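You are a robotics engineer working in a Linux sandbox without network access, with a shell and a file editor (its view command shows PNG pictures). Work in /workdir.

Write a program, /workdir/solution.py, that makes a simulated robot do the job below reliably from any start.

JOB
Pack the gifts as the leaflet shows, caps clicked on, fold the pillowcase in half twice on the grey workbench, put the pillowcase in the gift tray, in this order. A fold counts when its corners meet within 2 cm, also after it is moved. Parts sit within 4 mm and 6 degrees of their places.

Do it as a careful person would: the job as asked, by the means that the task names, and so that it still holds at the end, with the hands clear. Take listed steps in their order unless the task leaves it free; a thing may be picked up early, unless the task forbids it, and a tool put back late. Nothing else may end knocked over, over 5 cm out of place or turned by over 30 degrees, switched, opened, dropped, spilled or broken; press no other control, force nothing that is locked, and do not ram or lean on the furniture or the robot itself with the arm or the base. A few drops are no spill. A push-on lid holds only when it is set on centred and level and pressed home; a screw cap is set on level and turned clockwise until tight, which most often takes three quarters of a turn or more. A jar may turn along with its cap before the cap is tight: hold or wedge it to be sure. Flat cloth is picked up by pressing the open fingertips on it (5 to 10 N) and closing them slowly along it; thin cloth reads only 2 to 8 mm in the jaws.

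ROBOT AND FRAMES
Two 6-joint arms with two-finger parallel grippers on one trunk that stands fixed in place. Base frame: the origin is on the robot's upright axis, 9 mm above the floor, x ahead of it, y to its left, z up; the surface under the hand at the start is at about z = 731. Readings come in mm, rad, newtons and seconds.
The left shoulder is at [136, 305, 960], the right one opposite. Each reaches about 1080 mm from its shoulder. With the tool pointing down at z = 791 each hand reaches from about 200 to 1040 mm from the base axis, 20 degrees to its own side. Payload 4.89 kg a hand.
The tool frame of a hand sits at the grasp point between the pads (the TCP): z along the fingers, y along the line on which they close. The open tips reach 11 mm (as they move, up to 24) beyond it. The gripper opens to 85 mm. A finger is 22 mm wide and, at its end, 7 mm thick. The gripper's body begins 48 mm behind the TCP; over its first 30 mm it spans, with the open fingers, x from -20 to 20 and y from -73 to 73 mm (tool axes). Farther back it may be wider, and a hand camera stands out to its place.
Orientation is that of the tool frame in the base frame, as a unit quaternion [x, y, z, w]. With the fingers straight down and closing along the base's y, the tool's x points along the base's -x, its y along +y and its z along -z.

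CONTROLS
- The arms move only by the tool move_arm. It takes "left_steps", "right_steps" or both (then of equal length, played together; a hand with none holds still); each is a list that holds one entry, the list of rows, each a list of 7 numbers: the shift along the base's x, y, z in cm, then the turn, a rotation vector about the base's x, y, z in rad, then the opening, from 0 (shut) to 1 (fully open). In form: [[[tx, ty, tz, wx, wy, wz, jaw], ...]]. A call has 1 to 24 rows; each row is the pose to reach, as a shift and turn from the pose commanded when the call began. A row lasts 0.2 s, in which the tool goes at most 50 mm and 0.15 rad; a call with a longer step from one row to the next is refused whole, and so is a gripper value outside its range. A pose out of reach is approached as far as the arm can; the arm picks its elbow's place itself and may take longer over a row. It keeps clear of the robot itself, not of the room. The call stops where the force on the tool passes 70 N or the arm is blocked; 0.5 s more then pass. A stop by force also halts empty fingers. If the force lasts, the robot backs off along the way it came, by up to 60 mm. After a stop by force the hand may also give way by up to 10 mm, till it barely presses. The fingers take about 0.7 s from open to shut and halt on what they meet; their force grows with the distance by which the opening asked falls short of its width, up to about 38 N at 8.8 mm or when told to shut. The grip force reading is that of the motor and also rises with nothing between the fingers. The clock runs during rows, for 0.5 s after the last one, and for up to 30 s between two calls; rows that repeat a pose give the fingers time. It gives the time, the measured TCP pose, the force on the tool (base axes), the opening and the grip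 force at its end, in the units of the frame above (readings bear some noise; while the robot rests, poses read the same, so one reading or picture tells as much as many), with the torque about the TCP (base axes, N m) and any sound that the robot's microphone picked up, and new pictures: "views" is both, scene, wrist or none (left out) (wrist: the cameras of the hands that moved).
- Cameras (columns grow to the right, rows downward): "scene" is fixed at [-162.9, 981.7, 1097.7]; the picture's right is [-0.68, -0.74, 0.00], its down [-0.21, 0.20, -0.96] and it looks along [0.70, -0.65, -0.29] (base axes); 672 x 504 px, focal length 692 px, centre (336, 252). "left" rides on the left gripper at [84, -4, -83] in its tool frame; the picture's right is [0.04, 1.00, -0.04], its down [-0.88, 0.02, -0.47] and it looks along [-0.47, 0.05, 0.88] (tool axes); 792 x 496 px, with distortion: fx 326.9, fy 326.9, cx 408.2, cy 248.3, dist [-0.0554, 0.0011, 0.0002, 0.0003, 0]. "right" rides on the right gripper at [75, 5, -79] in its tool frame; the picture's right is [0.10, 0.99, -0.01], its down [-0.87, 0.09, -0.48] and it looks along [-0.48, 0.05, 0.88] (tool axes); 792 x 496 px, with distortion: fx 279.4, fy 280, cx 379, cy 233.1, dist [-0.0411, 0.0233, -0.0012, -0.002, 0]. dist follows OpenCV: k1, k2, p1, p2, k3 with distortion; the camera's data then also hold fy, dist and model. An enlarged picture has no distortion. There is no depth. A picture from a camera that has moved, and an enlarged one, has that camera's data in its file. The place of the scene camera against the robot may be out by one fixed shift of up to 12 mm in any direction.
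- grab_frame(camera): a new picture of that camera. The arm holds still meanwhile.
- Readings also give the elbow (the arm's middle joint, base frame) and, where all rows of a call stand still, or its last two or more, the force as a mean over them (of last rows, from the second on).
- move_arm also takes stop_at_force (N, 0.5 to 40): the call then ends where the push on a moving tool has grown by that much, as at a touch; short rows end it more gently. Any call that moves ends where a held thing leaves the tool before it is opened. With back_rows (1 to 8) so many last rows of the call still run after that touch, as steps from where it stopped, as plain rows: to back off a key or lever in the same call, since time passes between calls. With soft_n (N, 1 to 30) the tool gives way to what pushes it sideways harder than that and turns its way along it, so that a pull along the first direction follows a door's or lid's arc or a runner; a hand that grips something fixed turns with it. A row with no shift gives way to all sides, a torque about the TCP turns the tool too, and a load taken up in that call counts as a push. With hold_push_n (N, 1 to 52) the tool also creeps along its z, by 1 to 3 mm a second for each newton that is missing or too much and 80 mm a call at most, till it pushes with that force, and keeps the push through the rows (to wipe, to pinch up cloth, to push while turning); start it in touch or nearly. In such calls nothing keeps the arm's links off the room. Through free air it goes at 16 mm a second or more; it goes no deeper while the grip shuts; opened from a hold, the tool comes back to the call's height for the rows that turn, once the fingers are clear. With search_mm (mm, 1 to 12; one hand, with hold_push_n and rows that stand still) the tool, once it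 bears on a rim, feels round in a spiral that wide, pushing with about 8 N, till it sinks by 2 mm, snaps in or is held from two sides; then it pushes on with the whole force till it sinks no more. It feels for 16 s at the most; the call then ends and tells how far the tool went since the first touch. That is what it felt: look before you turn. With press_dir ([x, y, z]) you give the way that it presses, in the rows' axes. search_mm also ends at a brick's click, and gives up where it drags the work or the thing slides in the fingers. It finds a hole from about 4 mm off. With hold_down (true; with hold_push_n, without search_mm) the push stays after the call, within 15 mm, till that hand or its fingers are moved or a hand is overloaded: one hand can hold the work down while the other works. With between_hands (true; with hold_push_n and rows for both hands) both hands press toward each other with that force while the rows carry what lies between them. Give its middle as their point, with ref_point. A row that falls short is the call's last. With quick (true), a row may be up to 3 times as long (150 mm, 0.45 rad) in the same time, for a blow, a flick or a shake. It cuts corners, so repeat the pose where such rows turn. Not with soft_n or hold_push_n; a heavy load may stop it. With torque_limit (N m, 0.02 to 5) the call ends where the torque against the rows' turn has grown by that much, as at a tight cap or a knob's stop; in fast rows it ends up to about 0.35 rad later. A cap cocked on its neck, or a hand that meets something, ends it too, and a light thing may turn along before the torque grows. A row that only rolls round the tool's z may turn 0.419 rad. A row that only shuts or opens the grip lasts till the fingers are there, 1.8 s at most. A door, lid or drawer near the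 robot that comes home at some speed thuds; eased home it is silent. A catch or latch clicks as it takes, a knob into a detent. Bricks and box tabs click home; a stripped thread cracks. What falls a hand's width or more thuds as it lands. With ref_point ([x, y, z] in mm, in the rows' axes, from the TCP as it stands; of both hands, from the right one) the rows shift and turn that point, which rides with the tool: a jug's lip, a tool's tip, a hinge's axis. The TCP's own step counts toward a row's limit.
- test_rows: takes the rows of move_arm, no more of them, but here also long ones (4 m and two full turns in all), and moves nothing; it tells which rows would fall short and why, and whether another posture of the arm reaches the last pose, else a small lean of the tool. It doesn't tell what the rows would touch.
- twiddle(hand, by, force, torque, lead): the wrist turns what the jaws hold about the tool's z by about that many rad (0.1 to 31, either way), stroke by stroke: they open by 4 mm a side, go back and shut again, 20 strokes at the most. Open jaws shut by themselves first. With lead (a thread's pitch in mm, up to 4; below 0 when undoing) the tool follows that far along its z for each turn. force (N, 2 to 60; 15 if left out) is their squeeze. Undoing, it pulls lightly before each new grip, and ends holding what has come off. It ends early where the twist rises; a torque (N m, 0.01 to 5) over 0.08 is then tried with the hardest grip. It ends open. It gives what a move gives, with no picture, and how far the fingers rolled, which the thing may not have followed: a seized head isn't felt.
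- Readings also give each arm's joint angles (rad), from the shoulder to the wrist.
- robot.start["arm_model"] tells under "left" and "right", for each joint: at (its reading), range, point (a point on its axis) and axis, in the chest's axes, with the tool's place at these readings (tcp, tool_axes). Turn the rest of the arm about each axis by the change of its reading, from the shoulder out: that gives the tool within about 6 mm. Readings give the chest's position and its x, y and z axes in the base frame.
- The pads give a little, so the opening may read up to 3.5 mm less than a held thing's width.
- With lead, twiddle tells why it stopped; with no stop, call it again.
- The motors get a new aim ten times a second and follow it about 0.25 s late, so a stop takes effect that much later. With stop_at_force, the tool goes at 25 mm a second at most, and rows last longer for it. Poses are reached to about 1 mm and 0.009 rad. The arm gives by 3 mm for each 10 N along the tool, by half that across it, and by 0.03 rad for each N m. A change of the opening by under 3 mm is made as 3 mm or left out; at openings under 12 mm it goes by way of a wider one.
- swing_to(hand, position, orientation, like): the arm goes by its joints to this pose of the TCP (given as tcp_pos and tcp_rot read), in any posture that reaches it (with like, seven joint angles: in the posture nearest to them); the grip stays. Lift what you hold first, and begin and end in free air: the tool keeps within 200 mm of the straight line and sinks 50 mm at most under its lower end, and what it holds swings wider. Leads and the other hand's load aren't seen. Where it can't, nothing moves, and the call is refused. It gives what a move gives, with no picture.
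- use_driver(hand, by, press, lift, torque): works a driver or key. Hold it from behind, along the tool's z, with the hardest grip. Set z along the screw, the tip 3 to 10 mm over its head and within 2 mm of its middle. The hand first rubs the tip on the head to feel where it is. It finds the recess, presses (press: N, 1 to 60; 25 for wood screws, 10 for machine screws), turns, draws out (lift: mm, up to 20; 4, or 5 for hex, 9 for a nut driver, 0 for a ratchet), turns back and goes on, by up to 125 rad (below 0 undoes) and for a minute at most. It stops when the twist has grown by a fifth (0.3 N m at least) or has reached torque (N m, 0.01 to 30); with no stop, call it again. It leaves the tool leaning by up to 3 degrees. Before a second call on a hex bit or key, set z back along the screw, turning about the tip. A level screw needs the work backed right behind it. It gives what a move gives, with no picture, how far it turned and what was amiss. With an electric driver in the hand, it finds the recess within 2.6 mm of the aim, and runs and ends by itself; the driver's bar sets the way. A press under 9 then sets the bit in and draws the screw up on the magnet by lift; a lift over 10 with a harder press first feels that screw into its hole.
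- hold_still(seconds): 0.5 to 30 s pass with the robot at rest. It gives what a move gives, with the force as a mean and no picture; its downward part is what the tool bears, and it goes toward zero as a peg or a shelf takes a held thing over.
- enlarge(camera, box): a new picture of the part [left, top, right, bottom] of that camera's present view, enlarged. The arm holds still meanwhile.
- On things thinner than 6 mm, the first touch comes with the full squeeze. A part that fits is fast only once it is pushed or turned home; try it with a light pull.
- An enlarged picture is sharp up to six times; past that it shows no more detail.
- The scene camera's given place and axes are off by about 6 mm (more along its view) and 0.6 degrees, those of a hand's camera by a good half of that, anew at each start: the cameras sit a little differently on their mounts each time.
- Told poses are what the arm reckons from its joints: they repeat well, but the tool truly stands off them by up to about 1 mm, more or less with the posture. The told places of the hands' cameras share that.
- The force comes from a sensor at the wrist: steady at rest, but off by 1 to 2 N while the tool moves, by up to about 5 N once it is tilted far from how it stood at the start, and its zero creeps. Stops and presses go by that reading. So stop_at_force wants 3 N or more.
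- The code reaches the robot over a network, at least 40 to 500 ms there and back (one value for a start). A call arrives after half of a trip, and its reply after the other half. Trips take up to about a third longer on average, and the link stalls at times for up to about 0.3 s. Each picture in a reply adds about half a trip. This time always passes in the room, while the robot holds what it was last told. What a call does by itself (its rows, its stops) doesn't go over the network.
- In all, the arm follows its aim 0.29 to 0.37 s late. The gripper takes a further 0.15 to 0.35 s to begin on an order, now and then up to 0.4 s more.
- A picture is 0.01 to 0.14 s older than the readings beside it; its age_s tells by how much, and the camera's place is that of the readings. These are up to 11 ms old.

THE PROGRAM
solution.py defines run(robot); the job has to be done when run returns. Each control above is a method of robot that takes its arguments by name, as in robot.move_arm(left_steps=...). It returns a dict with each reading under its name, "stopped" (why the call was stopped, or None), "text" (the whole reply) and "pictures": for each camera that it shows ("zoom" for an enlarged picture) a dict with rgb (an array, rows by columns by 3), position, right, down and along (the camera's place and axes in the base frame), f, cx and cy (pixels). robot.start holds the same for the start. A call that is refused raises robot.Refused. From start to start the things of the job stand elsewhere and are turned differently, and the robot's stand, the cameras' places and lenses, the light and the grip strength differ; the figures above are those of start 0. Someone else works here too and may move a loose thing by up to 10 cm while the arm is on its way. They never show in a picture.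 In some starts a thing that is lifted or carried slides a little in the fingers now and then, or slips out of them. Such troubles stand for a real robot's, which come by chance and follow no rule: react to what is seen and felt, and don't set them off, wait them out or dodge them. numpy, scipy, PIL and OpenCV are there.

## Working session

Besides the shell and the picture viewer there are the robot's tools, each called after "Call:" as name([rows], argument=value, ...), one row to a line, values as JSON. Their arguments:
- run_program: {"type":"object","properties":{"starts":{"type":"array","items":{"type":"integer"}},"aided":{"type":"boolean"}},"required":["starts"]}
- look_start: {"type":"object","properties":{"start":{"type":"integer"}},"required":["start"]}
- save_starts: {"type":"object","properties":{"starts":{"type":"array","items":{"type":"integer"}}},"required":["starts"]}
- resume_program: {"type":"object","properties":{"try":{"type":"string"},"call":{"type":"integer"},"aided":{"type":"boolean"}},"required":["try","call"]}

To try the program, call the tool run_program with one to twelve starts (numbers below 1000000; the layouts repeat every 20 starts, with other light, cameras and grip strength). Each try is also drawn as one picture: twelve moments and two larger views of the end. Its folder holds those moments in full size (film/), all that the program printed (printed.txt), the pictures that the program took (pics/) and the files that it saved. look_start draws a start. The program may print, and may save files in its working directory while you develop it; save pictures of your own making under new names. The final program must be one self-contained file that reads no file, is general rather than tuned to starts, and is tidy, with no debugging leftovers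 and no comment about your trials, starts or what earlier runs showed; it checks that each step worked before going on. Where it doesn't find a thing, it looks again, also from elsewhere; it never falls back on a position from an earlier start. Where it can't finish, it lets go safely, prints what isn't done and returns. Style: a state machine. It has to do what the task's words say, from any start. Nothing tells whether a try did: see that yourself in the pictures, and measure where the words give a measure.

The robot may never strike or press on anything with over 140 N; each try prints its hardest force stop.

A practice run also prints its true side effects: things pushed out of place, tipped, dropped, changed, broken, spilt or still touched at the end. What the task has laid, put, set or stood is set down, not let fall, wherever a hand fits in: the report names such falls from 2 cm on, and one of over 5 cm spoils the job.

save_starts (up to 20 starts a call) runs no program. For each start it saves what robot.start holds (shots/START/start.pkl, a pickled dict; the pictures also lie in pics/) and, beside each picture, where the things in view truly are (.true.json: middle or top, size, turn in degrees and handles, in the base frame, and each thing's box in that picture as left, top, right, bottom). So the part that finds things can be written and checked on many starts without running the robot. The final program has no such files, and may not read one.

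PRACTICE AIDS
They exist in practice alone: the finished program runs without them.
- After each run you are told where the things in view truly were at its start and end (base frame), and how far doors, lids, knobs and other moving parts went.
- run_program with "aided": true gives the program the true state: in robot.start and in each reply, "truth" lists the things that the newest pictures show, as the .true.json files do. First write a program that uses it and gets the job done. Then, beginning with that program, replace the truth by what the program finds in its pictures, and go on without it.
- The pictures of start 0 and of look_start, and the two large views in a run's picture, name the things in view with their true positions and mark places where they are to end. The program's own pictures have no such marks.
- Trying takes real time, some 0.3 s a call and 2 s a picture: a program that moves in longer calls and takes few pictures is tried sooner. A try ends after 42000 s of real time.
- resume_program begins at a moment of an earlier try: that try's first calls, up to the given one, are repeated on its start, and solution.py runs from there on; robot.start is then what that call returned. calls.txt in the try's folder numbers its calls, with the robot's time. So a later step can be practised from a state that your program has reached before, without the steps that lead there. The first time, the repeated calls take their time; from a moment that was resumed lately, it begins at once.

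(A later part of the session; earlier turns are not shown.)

```bash
cd /workdir && cat src/e_cloth.py src/g_job.py
```

```text
# ---------------------------------------------------------------- planning folds

Line = namedtuple("Line", "point angle")        # where a pinch lies, and the direction in which its jaws close
Frame = namedtuple("Frame", "point angle jaw tilt", defaults=(0.0, 0.0))        # the same, with the wrists leaning that way
# The cloth hangs from the height `hang`. It is laid from `touch` down, over `run` ahead and `drift` aside, the wrists leaning ahead.
Drape = namedtuple("Drape", "hang touch run hang_tilt tilt drift", defaults=(0.0,))
LOOK_HEIGHT = 170.0
EDGE_INSET = 22.0               # from a side edge of the cloth to the hand next to it
LAY_ALLOWANCE = 3.5             # off the middle, since the two halves do not bend alike as they are laid
STACK_PIN = 86.0                # from the corners to where the folded cloth is held


class Pinch(dict):
    """Both hands side by side on a pleat; for each its offset along the pleat and how far its wrist leans outwards."""

    def poses(self, point, angle, jaw=0.0, tilt=0.0):
        """The hands' poses with the shut fingertips on the line and the cameras on the outside."""
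        along = heading(angle + np.pi / 2)
        middle = np.mean([offset for offset, _ in self.values()])
        poses = {}
        for hand, (offset, splay) in self.items():
            rot = Rotation.from_rotvec(along * tilt) * pointing_down(angle - np.sign(offset - middle) * np.pi / 2, splay)
            poses[hand] = Step(point + along * offset - rot.apply(UP * TIP), rot, jaw)
        return poses

    def paths(self, frames):
        poses = [self.poses(*frame) for frame in frames]
        return {hand: [pose[hand] for pose in poses] for hand in self}


class Fold(namedtuple("Fold", "pinch start end drape")):
    """The cloth is pinched up along the new crease, lifted till both halves hang together, and laid down again."""

    BACK_OFF = 25.0
    TRAIL = 110.0               # how far behind the hands the corners of the twice folded cloth come to lie

    def outcome(self, folds):
        """The cloth as it is to lie."""
        ahead, aside = (17 - Sheet.SIZES[1][0] / 2, 0.0) if folds == 1 else np.multiply(Sheet.SIZES[2], (0.5, -0.5)) - (self.TRAIL, 0)
        return Sheet.ideal(self.end.point + heading(self.end.angle) * ahead + heading(self.end.angle + np.pi / 2) * aside, self.end.angle, folds)

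    def hover(self, height, jaw=FULL_OPEN):
        return Frame(self.start.point + UP * height, self.start.angle, jaw)

    def lifting(self):
        return [self.hover(self.drape.hang, 0.0)]

    def run_up(self, height):
        return self.end.point - heading(self.end.angle) * self.drape.run + heading(self.end.angle + np.pi / 2) * self.drape.drift + UP * height

    def crossing(self):
        """Takes the hanging cloth to where the laying begins."""
        top = self.lifting()[-1]
        begin = self.run_up(self.drape.hang)
        turn = wrap(self.end.angle - top.angle)
        return [Frame(top.point + (begin - top.point) * s, top.angle + turn * s, 0.0, top.tilt + (self.drape.hang_tilt - top.tilt) * s)
                for s in (0.25, 0.5, 0.75, 1.0)]

    def laying(self, count=16):
        """Lowers the cloth on a slant, so that it trails flat behind the hands."""
        end, drape = self.end, self.drape
        begin, low = self.run_up(drape.touch), end.point + UP * 13
        return [Frame(begin + (low - begin) * s, end.angle, 0.0, drape.hang_tilt + (drape.tilt - drape.hang_tilt) * s)
                for s in np.linspace(0, 1, count + 1)]

    def leaving(self, jaw=28.0):
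        """Opens the jaws and draws them off the cloth."""
        loose, away = self.end.point + UP * 18, heading(self.end.angle) * self.BACK_OFF + UP * 10
        points = [loose + away * s for s in (0, 0, 0, 1 / 3, 2 / 3, 1)] + [loose + away + UP * 40, loose + UP * 110]
        return [Frame(point, self.end.angle, jaw, self.drape.tilt) for point in points]

    def margin(self, rig, floor):
        """The least margin of the arms along the way; it gives up early once that is under `floor`."""
        least = np.inf
        for frame in reversed([self.hover(LOOK_HEIGHT), *self.lifting(), *self.crossing()[1::2], *self.laying(2)[1:], *self.leaving()[-2:]]):
            least = min(least, rig.margin(self.pinch.poses(*frame)))
            if least < floor:
                break
        return least


class Haul(Fold):
    """The folded cloth is taken by its crease, peeled off the bench without dragging its corners, and laid down again."""

    BACK_OFF = 10.0
    TRAIL = STACK_PIN - 12

    def lifting(self):
        return [Frame(self.start.point + UP * height - heading(self.start.angle) * back, self.start.angle, 0.0, tilt)
                for height, back, tilt in ((50, 15, 0.2), (100, 50, 0.3), (self.drape.hang, 90, 0.5))]


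def roomiest(rig, options, enough=20.0):
    """Of (cost, folds in a row) options, the first fold of the one whose margin is best for its cost."""
    best, best_score = None, -np.inf
    for cost, folds in sorted(options, key=lambda option: option[0]):
        margin = enough
        for fold in folds:
            if margin > max(best_score + cost, 0):
                margin = min(margin, fold.margin(rig, max(best_score + cost, 0)))
        if margin > max(best_score + cost, 0):
            best, best_score = folds[0], margin - cost
    if best is None:
        raise Trouble("the arms cannot reach where the pillowcase has to go")
    return best


def strip_fold(middle, angle, end):
    """Halves a strip whose open edge has this middle and direction."""
    return Fold(Pinch(right=(-EDGE_INSET, 0), left=(-152, 0)), Line(middle, angle), end, Drape(150, 150, 210, 0.5, 0.5, -25))


def stack_places(place):
    """Where the open edge of the folded cloth may come to lie, with the costs; `place` is the middle of the free room."""
    ahead, left = heading(place.angle), heading(place.angle + np.pi / 2)
    return [(forward / 10 + abs(aside) / 10, Line(place.point + ahead * (forward - 120) + left * (aside - 97), place.angle + np.pi))
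            for forward, aside in itertools.product((0, 30, 60), (0, 40, -40))]


def first_fold(rig, sheet, place):
    """Chooses how far to turn and shift the cloth while it hangs, so that both arms can work on both folds."""
    length, width = sheet.size
    ahead, left = heading(place.angle), heading(place.angle + np.pi / 2)
    depth, span = length / 2, width / 2 - EDGE_INSET
    pinch = Pinch(left=(-span, 0), right=(span, 0))
    options = []
    for run, hang_tilt, back, turn in itertools.product((1.23, 1.08), (0.5, 0.65, 0.8), (20, 0, 35), np.radians([66, 58, 74, 50])):
        angle = place.angle + np.pi - turn
        crease, side = heading(angle), heading(angle + np.pi / 2)
        middle = place.point - ahead * back - left * 25
        open_edge = middle - crease * depth / 2
        overhang = back + abs(crease @ ahead) * depth / 2 + abs(side @ ahead) * width / 2 - length / 2
        options.append((max(overhang, 0) + (hang_tilt - 0.5) * 20 + (1.23 - run) * 40,
                        [Fold(pinch, Line(sheet.centre, sheet.angle + np.pi), Line(middle + crease * depth / 2, angle),
                              Drape(depth, depth, depth * run, hang_tilt, 0.5)),
                         strip_fold(open_edge, bearing(side), Line(open_edge + side * 60, bearing(side)))]))
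    return roomiest(rig, options, 30.0)


def second_fold(rig, sheet, place):
    angle = bearing(sheet.corners[2] - sheet.corners[3])
    middle = sheet.middle(2) - heading(angle) * LAY_ALLOWANCE
    return roomiest(rig, [(cost, [strip_fold(middle, angle, end)]) for cost, end in stack_places(place)])


def haul(rig, sheet, ends, run):
    """Takes the folded cloth to one of these (cost, line) ends; the wrists lean as far as the arms' reach asks for."""
    start = Line(sheet.corners[2] + heading(sheet.angle) * STACK_PIN, sheet.angle)
    return roomiest(rig, [(cost + 30 * (left + right) + 15 * (abs(hang_tilt - 0.5) + abs(tilt - 0.35)),
                           [Haul(Pinch(right=(-EDGE_INSET, right), left=(-155, left)), start, end._replace(point=end.point + UP * 2),
                                 Drape(163, STACK_PIN + 13, run, hang_tilt, tilt))])
                          for (cost, end), left, right, hang_tilt, tilt
                          in itertools.product(ends, (0, 0.15, 0.3, 0.45), (0, 0.15), (0.5, 0.3, 0.7), (0.35, 0.2, 0.05))])


def haul_to_tray(rig, sheet, tray):
    """The corners stay clear of the right wall and of the insert; the first crease may touch the left wall."""
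    front = TRAY_WALL - TRAY_LENGTH / 2
    aside = min(97.0, (TRAY_WIDTH / 2 - TRAY_WALL) * tray.scale - 14)
    end = tray.point(front + 84 / tray.scale, -aside / tray.scale, TRAY_FLOOR)
    return haul(rig, sheet, [(0.0, Line(end, tray.angle + np.pi))], (INSERT_FRONT - front) * tray.scale - 114)


class Job(Packing):
    """The states that fold the pillowcase and lay it in the tray, and the loop that runs all states."""

    MOST_VISITS = 12            # to one state, for one thing

    def __init__(self, robot):
        super().__init__(robot)
        self.sheet = None           # the pillowcase as it was last seen or laid
        self.place = None           # the middle of the free room on the bench, and the way ahead there
        self.fold = None            # the fold or haul that is under way

    def hover(self, fold, height):
        """Takes both hands over a pinch and gives their pictures."""
        self.rig.travel(fold.pinch.poses(*fold.hover(height)), self.level + height)
        return [self.eyes.look(hand) for hand in HANDS]

    def rest(self):
        self.rig.travel({hand: self.planner().rest(hand) for hand in HANDS}, self.level + CRUISE)

    def approach(self, plan):
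        """Measures the cloth from above the planned pinch, plans anew, and makes sure from close by that it is still there."""
        found = find_sheet(self.hover(plan(self.sheet), LOOK_HEIGHT + (0 if self.sheet.folds else 35)), self.sheet)
        if found.folds < 2 or level_distance(found.centre, self.sheet.centre) > 18:
            self.sheet = found      # four layers have a ragged outline, which tells their place less well than the laying did
        fold = plan(self.sheet)
        seen, support = fit_sheet(self.hover(fold, 80), found)
        if support < 0.3 or level_distance(seen.centre, found.centre) > 15:
            raise Trouble("the pillowcase has been moved")
        self.fold = fold

    def gather(self, opening, push, rows):
        """Presses the open fingertips on the cloth and closes them along it."""
        rig, fold = self.rig, self.fold
        rig.play(fold.pinch.paths([fold.hover(height + tip_reach(opening) - TIP, opening) for height in (80, 80, 12)]), stride=25)
        rig.play({hand: [rig.aim[hand]._replace(jaw=jaw) for jaw in [opening] * 4 + [*np.linspace(opening, 0, rows + 1)]]
                  for hand in HANDS}, hold_push_n=push)
        rig.shift(HANDS, UP * (4 + 0.4 * push))

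    def scoop(self, opening=FULL_OPEN, push=9.0):
        """Pins the folded cloth with one finger of each hand, while the other one sweeps the crease up against it."""
        rig, fold = self.rig, self.fold
        out = heading(fold.start.angle)
        low = fold.start.point + out * (opening / 2 - 5) + UP * (12 + tip_reach(opening) - TIP)
        rig.play(fold.pinch.paths([Frame(low + UP * 24 - out * 3, fold.start.angle, opening, 0.05)]), stride=25)
        rig.play(fold.pinch.paths([Frame(low, fold.start.angle, opening, 0.05)]), stride=8)
        sweep = [(out * (max(jaw, 10) - opening) / 2 + UP * 0.6 * (tip_reach(jaw) - tip_reach(opening)), jaw)
                 for jaw in [opening] * 5 + [*np.linspace(opening, 10, 17), 0.0]]
        with suppress(Slipped):     # layers that slide over each other are felt as a slip
            rig.play({hand: [Step(rig.aim[hand].pos + by, rig.aim[hand].rot, jaw) for by, jaw in sweep] for hand in HANDS}, hold_push_n=push)
        rig.shift(HANDS, 0 * UP, 0.0)
        rig.shift(HANDS, UP * (4 + 0.4 * push))

    def hang(self):
        """Lifts the pinched cloth and takes it to where the laying begins."""
        for frames in (self.fold.lifting(), self.fold.crossing()):
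            if min(self.rig.opening(hand) for hand in HANDS) < 1:
                raise Slipped("the pillowcase is not in the fingers")
            self.rig.play(self.fold.pinch.paths(frames), stride=25)

    def lay(self, folds):
        """Lays the hanging cloth down and lets go of it."""
        rig, fold = self.rig, self.fold
        rig.play(fold.pinch.paths(fold.laying()[:-3]), stride=25)
        rig.play(fold.pinch.paths(fold.laying()[-3:]), stride=8, stop_at_force=10)
        rig.play(fold.pinch.paths(fold.leaving()))
        self.sheet, self.fold = fold.outcome(folds), None

    def find_cloth(self):
        """Looks over the whole bench for the pillowcase, and goes on according to its folds."""
        views = self.look_over_bench()
        folds, angle = (self.sheet.folds, self.sheet.angle) if self.sheet else (0, 0.0)
        turns = np.radians(np.arange(-45, 46, 3) if folds else np.arange(-90, 90, 3))
        self.sheet, _ = fit_sheet(views, spot_sheet(views, self.bench.chart, folds, angle + turns))
        self.rest()
        if self.tray.outside(self.sheet.centre) < 0:
            return State.CHECK_TRAY
        return (State.FOLD_ONCE, State.FOLD_TWICE, State.LAY_IN_TRAY)[folds]

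    def fold_once(self):
        sheet = self.sheet
        self.place = Line(sheet.centre + heading(sheet.angle + np.pi / 2) * max(245 - self.tray.outside(sheet.centre), 0), sheet.angle)
        self.approach(lambda sheet: first_fold(self.rig, sheet, self.place))
        self.gather(opening=48, push=8, rows=1)
        self.hang()
        self.lay(folds=1)
        return State.FOLD_TWICE

    def fold_twice(self):
        self.approach(lambda sheet: second_fold(self.rig, sheet, self.place))
        self.gather(opening=75, push=14, rows=4)
        self.hang()
        self.lay(folds=2)
        return State.LAY_IN_TRAY

    def lay_in_tray(self):
        self.approach(lambda sheet: haul_to_tray(self.rig, sheet, self.tray))
        self.scoop()
        self.hang()
        tray, support = fit_tray([self.eyes.look(hand) for hand in HANDS], self.tray, list(self.parts.values()), STANDING_TRAY)
        if support < 0.25 or level_distance(tray.centre, self.tray.centre) > 12:
            self.tray_in_doubt = True
            raise Trouble("the tray is not where it was")
        self.lay(folds=2)
        return State.CHECK_TRAY

    def check_tray(self):
        """Sees whether the pillowcase lies folded within the walls of the tray."""
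        views, _ = self.look_round(self.sheet.centre, distance=330)
        self.sheet = find_sheet(views, self.sheet, [self.tray, *self.parts.values()])
        if self.tray.outside(self.sheet.corners).max() > 12:
            raise Trouble("the pillowcase hangs over the tray's wall")
        return State.WITHDRAW

    def recover_cloth(self):
        """Lays what the hands still hold on the bench, and lifts them clear."""
        rig, fold = self.rig, self.fold
        if fold and max(rig.opening(hand) for hand in HANDS) > 1 and all(rig.aim[hand].jaw == 0 for hand in HANDS) \
                and rig.aim["right"].pos[2] > self.level + 100:
            self.fold = fold._replace(end=fold.start) if isinstance(fold, Haul) else fold
            rig.play(self.fold.pinch.paths(self.fold.crossing()[-1:]), stride=25)
            self.lay(min(self.sheet.folds + 1, 2))
        self.fold = None
        rig.shift(HANDS, UP * 5, 60.0)
        rig.shift(HANDS, UP * max(self.level + CRUISE - rig.aim["right"].pos[2], 0), stride=25)
        self.rest()
        return State.FIND_TRAY if self.tray_in_doubt else State.FIND_CLOTH

    def give_up(self):
        """Tells what is left to do, sets down what the hands hold and lets go of it."""
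        undone = [f"pack the {kind.name}" for kind in GIFTS + CAPS if kind not in self.packed]
        undone += ["fold the pillowcase in half", "fold it in half again", "lay it neatly in the gift tray"][self.sheet.folds if self.sheet else 0:]
        print("Not done: " + "; ".join(undone) + ".")
        holding = [hand for hand in HANDS if self.rig.aim[hand].jaw == 0 and self.rig.opening(hand) > 1]
        if holding:
            self.rig.shift(holding, UP * (self.level + TIP - min(self.rig.aim[hand].pos[2] for hand in holding)), stride=4, stop_at_force=5)
            self.rig.shift(holding, UP * 2, FULL_OPEN)
        return State.WITHDRAW

    def withdraw(self):
        if self.tray:
            self.rest()
        return State.END

    def work(self):
        state, visits = State.SURVEY, Counter()
        while state is not State.END:
            visits[state, self.kind] += 1
            if visits[state, self.kind] > self.MOST_VISITS:
                state = State.GIVE_UP
            try:
                state = getattr(self, state.name.lower())()
            except Trouble as trouble:
                print(f"{state.name}: {trouble}")
                recovery = State.RECOVER_CLOTH if len(self.packed) == len(GIFTS + CAPS) else State.RECOVER_PART
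                state = {State.GIVE_UP: State.WITHDRAW, State.WITHDRAW: State.END}.get(state, recovery)


def run(robot):
    Job(robot).work()
```

```bash
cd /workdir && cat src/a_core.py src/c_sheet.py dev/h_base.py dev/h_fast.py
```

```text
"""Packs a gift tray, folds a pillowcase twice and lays it in the tray.

Lengths are in mm, angles in rad and forces in N; places are in the robot's base frame.
"""
import itertools
from collections import Counter, namedtuple
from contextlib import suppress
from enum import Enum, auto
from functools import cached_property

import cv2
import numpy as np
from scipy import ndimage
from scipy.optimize import least_squares
from scipy.spatial import cKDTree
from scipy.spatial.transform import Rotation

HANDS = ("left", "right")
UP = np.array([0.0, 0.0, 1.0])
FULL_OPEN = 85.0
TIP = 24.0                  # how far the shut fingertips reach beyond the TCP
ROW_SHIFT, ROW_TURN, CALL_ROWS = 46.0, 0.14, 24


class Trouble(Exception):
    """A step did not work."""


class Slipped(Trouble):
    """What was held has left the fingers."""


# ---------------------------------------------------------------- geometry

def unit(v):
    return np.asarray(v, float) / np.linalg.norm(v)


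def heading(angle):
    """The level unit vector at this angle from the base's x axis."""
    return np.array([np.cos(angle), np.sin(angle), 0.0])


def bearing(v):
    return float(np.arctan2(v[1], v[0]))


def wrap(angle):
    return (angle + np.pi) % (2 * np.pi) - np.pi


def at_height(point, z):
    return np.array([point[0], point[1], z], float)


def level_distance(a, b):
    return float(np.hypot(a[0] - b[0], a[1] - b[1]))


def pointing_down(yaw, pitch=0.0):
    """Fingers down, the hand camera looking along `yaw`; `pitch` swings the fingertips that way."""
    return Rotation.from_euler("ZY", [yaw, np.pi - pitch])


def tip_reach(opening):
    """How far the fingertips reach beyond the TCP at this opening."""
    link = 57.15
    return TIP - link + np.sqrt(link ** 2 - (opening / 2 - 6) ** 2)


def capsule_gap(first, second):
    """The least distance between two sets of capsules, each (starts, ends, radii)."""
    (a0, a1, ra), (b0, b1, rb) = first, second
    points = (a0[:, None] + np.linspace(0, 1, 12)[:, None] * (a1 - a0)[:, None])[:, :, None]
    along = b1 - b0
    share = np.clip(((points - b0) * along).sum(-1) / np.maximum((along ** 2).sum(-1), 1e-9), 0, 1)
    distance = np.linalg.norm(points - b0 - share[..., None] * along, axis=-1)
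    return float((distance.min(1) - ra[:, None] - rb).min())


def capsules(items):
    return tuple(np.array(column, float) for column in zip(*items))


# ---------------------------------------------------------------- arms

Posture = namedtuple("Posture", "spare roll links")
Step = namedtuple("Step", "pos rot jaw")
TOOL = Step(np.zeros(3), Rotation.identity(), 0.0)
NEAREST_WRIST = 277.0           # how near a wrist can come to the axis of its arm's base
SHELF_CORNER = (168.0, 814.0)   # the front and the top of the shelf that carries the arms


class Arm:
    """Elbow-up inverse kinematics, to tell beforehand what can be reached and how near the arms come."""

    def __init__(self, model, chest):
        points, axes = np.array(model["point"]) + chest, np.array(model["axis"])
        normal = axes[1]

        def in_plane(v):
            return np.linalg.norm(v - (v @ normal) * normal)

        self.base = points[0]
        self.offsets = [(points[k] - points[0]) @ normal for k in (1, 3, 5)]
        self.upper, self.fore = in_plane(points[3] - points[1]), in_plane(points[4] - points[3])
        self.wrist = abs((points[6] - points[5]) @ axes[5])
        self.hand = abs((np.array(model["tcp"]) + chest - points[5]) @ axes[6])
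        self.roll_limit = model["range"][6][1]

    def posture(self, pos, rot):
        """The posture for a TCP pose, with the reach that it leaves spare; None if there is none."""
        x, y, z = rot.as_matrix().T
        wrist = pos - self.hand * z
        radius = level_distance(wrist, self.base)
        if radius < abs(self.offsets[2]) + 60:
            return None
        swing = bearing(wrist - self.base) - np.arcsin(self.offsets[2] / radius)
        out, normal = heading(swing), heading(swing + np.pi / 2)
        if abs(z @ normal) > 0.96:
            return None
        last = unit(np.cross(z, normal))
        knuckle = wrist - self.wrist * last
        far, high = (knuckle - self.base) @ out, (knuckle - self.base)[2]
        span = np.hypot(far, high)
        roll = np.arctan2(np.cross(-last, x) @ z, -last @ x)
        spare = min(self.upper + self.fore - span, radius - NEAREST_WRIST, far - 130, 300 * (self.roll_limit - abs(roll)))
        if spare < 0:
            return None
        rise = np.arctan2(high, far) + np.arccos((span ** 2 + self.upper ** 2 - self.fore ** 2) / (2 * span * self.upper))
        elbow = self.base + self.upper * (np.cos(rise) * out + np.sin(rise) * UP)
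        upper, fore, tool = (offset * normal for offset in self.offsets)
        side = unit(tool)
        links = [(self.base + upper, elbow + upper, 62), (elbow + upper + side * 10, elbow + fore, 62),
                 (elbow + fore, knuckle - tool + fore, 45), (knuckle - tool + fore - side * 15, knuckle + side * 15, 45),
                 (knuckle, wrist, 42), (wrist - z * 15, wrist + z * 150, 42),
                 (pos - z * 55 - y * 45, pos - z * 55 + y * 45, 25), (pos - z * 110 + x * 30, pos - z * 90 + x * 88, 25)]
        starts, ends, radii = links = capsules(links)
        over_shelf = np.maximum(np.stack([starts, ends])[:, 3:, ::2] - SHELF_CORNER, 0)
        spare = min(spare, 3 * (np.linalg.norm(over_shelf, axis=-1) - radii[3:]).min())
        return Posture(spare, roll, links) if spare > 0 else None


def between(start, end, count):
    """`count` even steps from one pose to another, all with the opening of the latter."""
    turn = (end.rot * start.rot.inv()).as_rotvec()
    return [Step(start.pos + (end.pos - start.pos) * s, Rotation.from_rotvec(turn * s) * start.rot, end.jaw)
            for s in np.arange(1, count + 1) / count]


class Rig:
    """The robot's controls, in terms of absolute poses."""

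    def __init__(self, robot):
        self.robot = robot
        self.reading = robot.start
        chest = np.array(robot.start["chest position"])
        self.arms = {hand: Arm(robot.start["arm_model"][hand], chest) for hand in HANDS}
        self.aim = {hand: self.measured(hand)._replace(jaw=min(self.opening(hand), FULL_OPEN)) for hand in HANDS}
        self.unsure = set()         # hands whose commanded pose has been moved by a touch
        self.sounds = []

    def measured(self, hand):
        return Step(np.array(self.reading[hand + "_tcp_pos"]), Rotation.from_quat(self.reading[hand + "_tcp_rot"]),
                    self.opening(hand))

    def opening(self, hand):
        return self.reading[hand + "_opening"]

    def force(self, hand):
        return np.array(self.reading[hand + "_contact_force"])

    def spare_reach(self, hand, pose):
        posture = self.arms[hand].posture(pose.pos, pose.rot)
        return posture.spare if posture else -100.0

    def arm_gap(self, poses):
        postures = [self.arms[hand].posture(pose.pos, pose.rot) for hand, pose in poses.items()]
        return capsule_gap(*(posture.links for posture in postures)) if len(postures) == 2 and all(postures) else np.inf

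    def margin(self, poses, gap=5.0):
        """The least of the spare reach at these poses and of what the arms have to spare beyond a gap between them."""
        return min(*(self.spare_reach(hand, pose) for hand, pose in poses.items()), self.arm_gap(poses) - gap)

    def rows(self, paths, stride):
        """Splits the waypoints of the hands into rows that are played together."""
        rows = {hand: [] for hand in paths}
        last = {hand: self.aim[hand] for hand in paths}
        for goals in zip(*paths.values()):
            goals = dict(zip(paths, goals))
            count = max(max(np.linalg.norm(goal.pos - last[hand].pos) / stride,
                            (goal.rot * last[hand].rot.inv()).magnitude() / ROW_TURN) for hand, goal in goals.items())
            for hand in paths:
                rows[hand] += between(last[hand], goals[hand], max(1, int(np.ceil(count - 0.03))))
            last = goals
        return rows

    def play(self, paths, stride=ROW_SHIFT, **options):
        """Moves the hands through their waypoints; tells whether a touch that was asked for ended the move."""
        feeling = "stop_at_force" in options or "search_mm" in options
        rows_left = np.inf
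        while all(paths.values()):
            rows = self.rows(paths, stride)
            rows_left, rows_before = max(map(len, rows.values())), rows_left
            if rows_left >= rows_before:
                raise Trouble("the arm does not get any farther")
            part = {hand: steps[:CALL_ROWS] for hand, steps in rows.items()}
            paths = {hand: steps[CALL_ROWS:] for hand, steps in rows.items()}
            arguments = {hand + "_steps": [[self.row(hand, step) for step in steps]] for hand, steps in part.items()}
            try:
                self.reading = self.robot.move_arm(**arguments, **options)
            except self.robot.Refused as refusal:
                raise Trouble(f"a move was refused ({refusal})") from refusal
            stopped = self.reading["stopped"]
            self.sounds.append(str(self.reading.get("heard")))
            for hand, steps in part.items():
                self.note_aim(hand, steps[-1], bool(stopped) or "hold_push_n" in options or "soft_n" in options)
            if stopped and "left the tool" in stopped:
                raise Slipped("what was held slipped out of the fingers")
            if stopped and ("blocked" in stopped or not feeling):
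                raise Trouble(stopped)
            if stopped:
                return True
        return False

    def row(self, hand, step):
        start = self.aim[hand]
        return [*((step.pos - start.pos) / 10).tolist(), *(step.rot * start.rot.inv()).as_rotvec().tolist(),
                float(np.clip(step.jaw / FULL_OPEN, 0, 1))]

    def note_aim(self, hand, step, touched):
        """After a touch the commanded pose is only known again once the hand has moved off freely."""
        measured = self.measured(hand)._replace(jaw=step.jaw)
        adrift = touched or hand in self.unsure or np.linalg.norm(measured.pos - step.pos) > 3
        if touched:
            self.unsure.add(hand)
        elif np.linalg.norm(measured.pos - self.aim[hand].pos) > 10:
            self.unsure.discard(hand)
        self.aim[hand] = measured if adrift else step

    def move(self, hand, pos=None, rot=None, jaw=None, **options):
        """A straight move of one hand; what is left out stays as it is."""
        goal = Step(*(now if new is None else new for now, new in zip(self.aim[hand], (pos, rot, jaw))))
        return self.play({hand: [goal]}, **options)

    def shift(self, hands, by, jaw=None, **options):
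        paths = {hand: [Step(self.aim[hand].pos + by, self.aim[hand].rot, self.aim[hand].jaw if jaw is None else jaw)]
                 for hand in hands}
        return self.play(paths, **options)

    def sweep(self, hand, start, goal, count=8):
        """Waypoints from one pose to another that turn the way round that the wrist's range allows."""
        def yaw_and_lean(rot):
            z = rot.apply(UP)
            lean = np.cross(-UP, z)
            lean *= np.arccos(np.clip(-z[2], -1, 1)) / max(np.linalg.norm(lean), 1e-9)
            return bearing((Rotation.from_rotvec(-lean) * rot).apply([-1, 0, 0])), lean

        arm = self.arms[hand]
        (yaw, lean), (end_yaw, end_lean) = yaw_and_lean(start.rot), yaw_and_lean(goal.rot)
        turn = wrap(end_yaw - yaw)
        before, after = arm.posture(start.pos, start.rot), arm.posture(goal.pos, goal.rot)
        if before and after:
            needed = before.roll - after.roll + wrap(bearing(goal.pos - arm.base) - bearing(start.pos - arm.base))
            turn = needed + wrap(turn - needed)
        return [Step(start.pos + (goal.pos - start.pos) * s,
                     Rotation.from_rotvec(lean + (end_lean - lean) * s) * pointing_down(yaw + turn * s), goal.jaw)
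                for s in np.arange(1, count + 1) / count]

    def travel(self, goals, height, stride=ROW_SHIFT):
        """Takes the hands to their goals, crossing over at `height` at least."""
        paths = {}
        for hand, goal in goals.items():
            start = self.aim[hand]
            risen = start._replace(pos=at_height(start.pos, max(start.pos[2], height)))
            above = goal._replace(pos=at_height(goal.pos, max(goal.pos[2], height)))
            paths[hand] = [risen, *self.sweep(hand, risen, above, 4), above, goal, goal]
        for steps in list(zip(*paths.values()))[1:]:
            if self.arm_gap({**self.aim, **dict(zip(paths, steps))}) < min(self.arm_gap(self.aim), 0) - 5:
                raise Trouble("one arm is in the way of the other")
        self.play(paths, stride)


# ---------------------------------------------------------------- finding the pillowcase

CLOTH_LENGTH, CLOTH_WIDTH = 410.0, 302.0


def pink(r, g, b):
    """Strong light bleaches the cloth, so less of its tint is asked for where the picture is bright."""
    least = 0.1 - 0.085 * ramp(r, np.log(215), np.log(255))
    return ramp(np.minimum(r - g, 1.5 * (b - g) + 0.25) / least, 0.6, 1.4)


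def rosy(r, g, b):
    return r - 0.7 * g


class Sheet(namedtuple("Sheet", "corners folds")):
    """The pillowcase's outline on the level that it lies on, anticlockwise; the latest crease joins the first two corners."""

    SIZES = ((CLOTH_LENGTH, CLOTH_WIDTH), (CLOTH_LENGTH / 2 - 6, CLOTH_WIDTH + 6), (CLOTH_WIDTH / 2 + 3, CLOTH_LENGTH / 2 + 3))
    HEIGHTS = ((1, 1, 1, 1), (9, 2, 2, 2), (13, 5, 3, 3))

    @classmethod
    def ideal(cls, centre, angle, folds):
        """A true rectangle whose latest crease lies towards `angle`."""
        halves = np.array([heading(angle), heading(angle + np.pi / 2)]) * np.c_[list(cls.SIZES[folds])] / 2
        return cls(centre + np.array([(1, -1), (1, 1), (-1, 1), (-1, -1)]) @ halves, folds)

    @property
    def centre(self):
        return self.corners.mean(0)

    @property
    def angle(self):
        return bearing(self.middle(0) - self.middle(2))

    def middle(self, side):
        return (self.corners[side] + self.corners[side - 3]) / 2

    @property
    def size(self):
        return level_distance(self.middle(0), self.middle(2)), level_distance(self.middle(1), self.middle(3))

    @property
    def distortion(self):
        """How far the corners lie off those of a neat fold."""
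        return np.linalg.norm(self.corners - Sheet.ideal(self.centre, self.angle, self.folds).corners, axis=1).max()

    def inside(self, points):
        inward = [unit(np.cross(UP, self.corners[side - 3] - self.corners[side])) for side in range(4)]
        return np.min([(points - corner) @ normal for corner, normal in zip(self.corners, inward)], axis=0)

    def outline(self, count=24):
        return joined(stretch(self.corners[side] + UP * height, self.corners[side - 3] + UP * height, count)
                      for side, height in enumerate(self.HEIGHTS[self.folds]))

    def tips(self, flares, length=36.0):
        """The stubs of the edges next to the corners, each of which flares out by so much."""
        stubs = []
        for side, height in enumerate(self.HEIGHTS[self.folds]):
            start, end = self.corners[[side, side - 3]] + UP * height
            along = unit(end - start)
            first, last = np.outer(flares[2 * side:2 * side + 2], np.cross(along, UP))
            stubs += [stretch(start + along * 2, start + along * length + first, 10), stretch(end - along * length + last, end - along * 2, 10)]
        return joined(stubs)

    def shifted(self, shifts):
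        return self._replace(corners=self.corners + np.c_[np.reshape(shifts, (4, 2)), np.zeros(4)])


def spot_sheet(views, chart, folds, turns):
    """The place on the chart that looks most like the pillowcase with so many folds, turned by one of these angles."""
    pinkness = mosaic(views, chart, pink)
    around = Chart((0, 0, 0), chart.angle, (np.hypot(*Sheet.SIZES[folds]) + 70,) * 2, chart.cell).points()
    best = (-np.inf, None)
    for angle in chart.angle + np.array(turns):
        inside = Sheet.ideal(np.zeros(3), angle, folds).inside(around)
        cloth, rim = (inside > 0) * (0.2 + (inside < 25)), (inside < 0) & (inside > -20)
        match = cv2.filter2D(pinkness, -1, cloth / cloth.sum() - rim / rim.sum(), borderType=cv2.BORDER_CONSTANT)
        if match.max() > best[0]:
            best = (match.max(), Sheet.ideal(chart.place(cv2.minMaxLoc(match)[3]), angle, folds))
    return best[1]


def fit_sheet(views, guess, hiding=()):
    """The outline fitted to the cloth's edges, and how well they bear it out."""
    def sheet(values):
        return guess.shifted(values[:8].reshape(4, 2) + values[8:])

    values, support = fit_edges(views, lambda v, eye: sheet(v).outline(), np.zeros(10), (16, 12, 8, 5, 5), [3] * 8 + [20] * 2,
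                                lambda v, eye, points: in_sight(eye, points, hiding), rosy, 5.0)
    return sheet(values), support


def fit_corners(views, sheet):
    """The edges are wavy, so the corners are found best from the stubs next to them."""
    values, support = fit_edges(views, lambda v, eye: sheet.shifted(v[:8]).tips(v[8:]), np.zeros(16), (12, 9, 6, 4, 3, 2), [8] * 8 + [3] * 8,
                                colour=rosy, slack=2.0)
    return sheet.shifted(values[:8]), support


def find_sheet(views, guess, hiding=()):
    """Finds the pillowcase near a guess, and makes sure that it has the shape that its folds should give it."""
    chart = Chart(guess.centre, guess.angle, np.add(guess.size, 300), 4)
    sheet, support = fit_sheet(views, spot_sheet(views, chart, guess.folds, np.radians(np.arange(-30, 31, 3))), hiding)
    if guess.folds < 2:
        sheet, support = fit_corners(views, sheet)
    if support < 0.4 or sheet.distortion > 25:
        raise Trouble("the pillowcase does not lie as it should")
    return sheet


# ---- dev harness
import time
np.set_printoptions(precision=1, suppress=True, linewidth=170)
def log(*a):
    open('log.txt','a').write(' '.join(str(x) for x in a)+'\n')
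class Watchdog(BaseException): pass
LIMIT=3000
class Spy:
    """wraps the robot: logs every call and keeps the truth"""
    def __init__(s,robot):
        s._r=robot; s.start=robot.start; s.Refused=robot.Refused; s.truth={}; s.n=0; s.t0=time.time(); s._take(robot.start); s.sc=robot.start['pictures'].get('scene')
    def _take(s,r):
        for t in r.get('truth') or []: s.truth[t['name']+('_top' if 'top' in t else '')]=t
    def __getattr__(s,name):
        f=getattr(s._r,name)
        def call(**kw):
            if time.time()-s.t0>LIMIT or s.n>1500: log('CL WATCHDOG'); raise Watchdog()
            r=f(**kw); s.n+=1; s.last=r; s._take(r)
            hs=[h for h in HANDS if h+'_steps' in kw or kw.get('hand')==h] or (HANDS if name=='hold_still' else [])
            if 'left_tcp_pos' in r:
                opt={k:v for k,v in kw.items() if not k.endswith('_steps')}
                extra={k:v for k,v in r.items() if not k.startswith(('left_tcp','right_tcp','left_con','right_con','left_wr','right_wr','left_op','right_op','left_gr','right_gr','left_jo','right_jo','left_el','right_el','left_mean','right_mean','left joints','right joints','chest','stopped')) and k not in('text','pictures','truth','time_s','stopped','arm_model')}
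                log(f"  [{s.n}] t={r['time_s']} real={time.time()-s.t0:.0f}",opt or '',*[f"{h[0]}:{r[h+'_tcp_pos']} F{r[h+'_contact_force']} T{r[h+'_wrist_torque']} o{r[h+'_opening']} g{r[h+'_gripper_force']}" for h in hs],(r['stopped'] or '')[11:90],extra or '')
            return r
        return call
    def scene_zoom(s,p,half):
        if s.sc is None: s.sc=s.grab_frame(camera='scene')['pictures']['scene']
        c=s.sc; d=np.array(p)-c['position']; z=d@c['along']
        u=c['cx']+c['f']*(d@c['right'])/z; v=c['cy']+c['f']*(d@c['down'])/z; k=half*c['f']/z
        return s.enlarge(camera='scene',box=[int(b) for b in (max(0,u-k),max(0,v-k*.75),min(671,u+k),min(503,v+k*.75))])
    def corners(s): return np.array(s.truth['pillowcase']['own_corners'])
    def rep(s,tag,o,angle,at=None,half=160,cam=None):
        if cam: s.grab_frame(camera=cam)
        else: s.scene_zoom(o if at is None else at,half)
        t=heading(angle); C=s.corners(); v=np.cross(UP,t); T=s.truth['pillowcase']
        D=np.linalg.norm(C[:,None]-C[None],axis=2)
        log('CL',tag,' '.join('(%d %d %d)'%(round((c-o)@t),round((c-o)@v),round(c[2]-o[2])) for c in C),'top',round(T['top_z']-o[2]),'open',T['lies_open'],'d03 %d d12 %d max %d'%(D[0,3],D[1,2],D.max()))

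import pickle,traceback,os
def ticket():
    for k in range(99):
        try: os.mkdir('/tmp/ticket/%d'%k); return k
        except FileExistsError: pass
def pts(Q): return ' '.join('%d,%d'%(round(q[0]),round(q[1])) for q in Q)
class Fast(Job):
    def __init__(s,robot,side=1):
        s.spy=spy=Spy(robot); super().__init__(spy); s.D=[]; s.i=ticket(); s.side=side; view=s.eyes.view; s.tag=''
        def keep(hand,p):
            m=s.rig.measured(hand); q=dict(p); q['jpg']=cv2.imencode('.jpg',q.pop('rgb'),[1,97,cv2.IMWRITE_JPEG_SAMPLING_FACTOR,cv2.IMWRITE_JPEG_SAMPLING_FACTOR_444])[1]
            s.D.append(dict(tag=s.tag,n=spy.n,hand=hand,pic=q,tcp=m.pos,rot=m.rot.as_quat(),jaw=m.jaw,truth=dict(spy.truth),zoom=p.get('dist') is None,tray=tuple(s.tray),side=s.side,sheet=s.sheet and tuple(s.sheet),fold=s.fold and (tuple(s.fold.start),tuple(s.fold.end))))
            return view(hand,p)
        s.eyes.view=keep
        s.zt=zt=spy.truth['grey workbench_top']['top'][2]; C=spy.corners(); s.a=a=bearing(C[2]+C[3]-C[0]-C[1]); s.place=Line(at_height(C.mean(0),zt),a)
        tr=spy.truth['gift tray_top']; ta=np.radians(tr['yaw']); ta=a+wrap(4*(ta-a))/4; sc=tr['size'][1]/247
        s.tray=Tray(at_height(tr['top'],zt)+heading(ta)*39*sc,ta,sc)
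    @property
    def hs(s): return ('right','left')[::s.side]      # open-edge hand, crease hand
    def rest(s): s.rig.travel({h:Step(np.array([380.0,540.0 if h=='left' else -540.0,s.zt+300]),pointing_down(0),85) for h in HANDS},s.zt+250)
    def shot(s,tag,hands=None):
        s.tag=tag; return [s.eyes.look(h) for h in hands or s.hs[:1]]
    def zoom(s,tag,r=45,hands=None):
        s.tag=tag; [s.eyes.closeup(h,s.rig.measured(h).pos+s.rig.measured(h).rot.apply([22,0,12]),r) for h in hands or s.hs[:1]]
    def gap(s):
        C=s.spy.corners(); return np.linalg.norm(C[:,None]-C[None],axis=2).max()
    def axes(s,t): return np.array([-heading(t),s.side*heading(t+np.pi/2)]).T
    def C(s):
        C=s.spy.corners(); return C if s.side>0 else C[[1,0,3,2]]
    def rep(s,tag,t,hands=None):
        s.shot(tag,hands); C=s.C(); log('CL',tag,pts((C[:3]-C[3])@s.axes(t)),'G%.0f'%s.gap())
    def jaws(s): return 'j%.0f/%.0f'%tuple(s.rig.opening(h) for h in s.hs)
    def begin(s,fold):
        s.fold=fold; s.rig.travel(fold.pinch.poses(*fold.hover(80)),s.zt+130)
    def sure(s,*a):
        for k in range(3):
            s.gather(*a)
            if min(s.rig.opening(h) for h in HANDS)>1: return
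            log('CL miss'); s.rig.shift(HANDS,UP*5,a[0]); s.rig.shift(HANDS,UP*40); st=s.fold.start; s.fold=s.fold._replace(start=st._replace(point=st.point+heading(st.angle)*1.5))
    def plan1(s,off=0,inset=22,dl=0,drift=0):
        P,d=s.place,205; A,L=heading(P.angle),heading(P.angle+np.pi/2); pinch=Pinch(left=(inset-151,0),right=(151-inset,0)); opts=[]
        for run,ht,back,turn in itertools.product((1.23,1.08),(.5,.65,.8),(20,0,35),np.radians([66,58,74,50])):
            an=P.angle+np.pi-turn*s.side; cr,sd=heading(an),heading(an+s.side*np.pi/2); mid=P.point-A*back-L*25*s.side; oe=mid-cr*d/2
            oh=back+abs(cr@A)*d/2+abs(sd@A)*151-d
            opts.append((max(oh,0)+(ht-.5)*20+(1.23-run)*40,[Fold(pinch,Line(P.point+A*off,P.angle+np.pi+dl),Line(mid+cr*d/2,an),Drape(d,d,d*run,ht,.5,drift)),s.plan2(oe,bearing(sd),Line(oe+sd*60,bearing(sd)))]))
        return roomiest(s.rig,opts,30)
    def pair(s,a,b,sa=0,sb=0): return Pinch(zip(s.hs,[(-a*s.side,sa),(-b*s.side,sb)]))
    def plan2(s,mid,t,end,a=23,b=152,drift=0,run=210): return Fold(s.pair(a,b),Line(mid,t),end,Drape(150,150,run,.5,.5,drift))
    def fold1(s,**k):
        s.rest(); f=s.plan1(**k); s.begin(f); s.sure(48,8,1); s.hang(); s.lay(1); s.shot('strip'); C=s.C(); u=unit(C[0]+C[3]-C[1]-C[2])
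        log('CL',pts((C[:2]-C[:1:-1])@s.axes(bearing(-u))))
    def stack_line(s):
        P=s.place; return Line(P.point-heading(P.angle)*120-heading(P.angle+np.pi/2)*97*s.side,P.angle+np.pi)
    def start2(s,off=-2,dl=0,**k):
        C=s.C(); t=bearing(C[1]+C[2]-C[0]-C[3]); s.end=s.stack_line(); s.begin(s.plan2(at_height(C.mean(0),s.zt)+heading(t)*off,t+dl*s.side,s.end,**k))
    def fold2(s,**k):
        s.start2(**k); s.sure(75,14,4); j=s.jaws(); s.hang(); s.rep(j,s.end.angle); s.lay(2); s.rep('f2',s.end.angle)
    def grip_line(s,L):
        C=s.C(); e=s.end; out=heading(e.angle); log('CL @'+pts([((C[2]+C[3])/2-e.point)@s.axes(e.angle)]))
        return Line(e.point+out*(((C[2]+C[3])/2-e.point)@out+L+5),e.angle)
    def tray_line(s,wall=80):
        tr=s.tray; return Line(tr.point(-163,0,TRAY_FLOOR)+heading(tr.angle)*wall-heading(tr.angle+np.pi/2)*s.side*min(97,107*tr.scale-14)+UP*2,tr.angle+np.pi)
    def plan3(s,start,end,run,a=22,b=165):
        return roomiest(s.rig,[(30*(l+r)+15*(abs(ht-.5)+abs(t-.35)),[Haul(s.pair(a,b,*(r,l)[::s.side]),start,end,Drape(163,108,run,ht,t))])
                               for l,r,ht,t in itertools.product((0,.15,.3,.45),(0,.15),(.5,.3,.7),(.35,.2,.05))])
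    def pleat(s,C0):
        s.shot('pleat'); D=(s.C()-C0)@s.axes(s.fold.start.angle); D[[0,3],0]*=-1; log('CL p',pts(D[[3,0,1,2]]))
    def diag(s,tag,line,far=110,pitches=(.8,.6,.4,.2),turns=(.7,)):
        p=line.point-heading(line.angle)*far+UP*3
        s.rig.travel({'left':Step(np.array([380.0,540.0,s.zt+300]),pointing_down(0),85)},s.zt+200)
        for turn in turns:
            for pitch in pitches:
                pose=viewpoint(p,line.angle-np.pi/2+turn,pitch,330)
                if s.rig.margin({'right':pose})>5 and pose.pos[2]>s.zt+150: break
            s.rig.travel({'right':pose},s.zt+170); s.tag=tag; s.eyes.closeup('right',p,50)
    def to_tray(s,L=85,**k):
        f=s.plan3(s.grip_line(L),s.tray_line(),247*s.tray.scale-112,**k); s.begin(f); s.scoop(); j=s.jaws(); s.hang(); s.rep(j,f.end.angle); s.lay(2); s.rep('tray',f.end.angle)
        log('CL x%.2f'%s.tray.scale+(' %s %s'%([v[1] for v in f.pinch.values()],f.drape[3:])).replace(' [0, 0]','').replace(' (0.5, 0.35, 0.0)',''))
def run(robot):
    s=Fast(robot)
    try: trial(s)
    except Exception as e: log('CL EXC',repr(e)[:150],traceback.extract_tb(e.__traceback__)[-1].lineno)
    finally: pickle.dump(dict(D=s.D,truth=s.spy.truth,cams={h:(c.mount,c.cast) for h,c in s.eyes.cameras.items()}),open('pack.pkl','wb'))
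```

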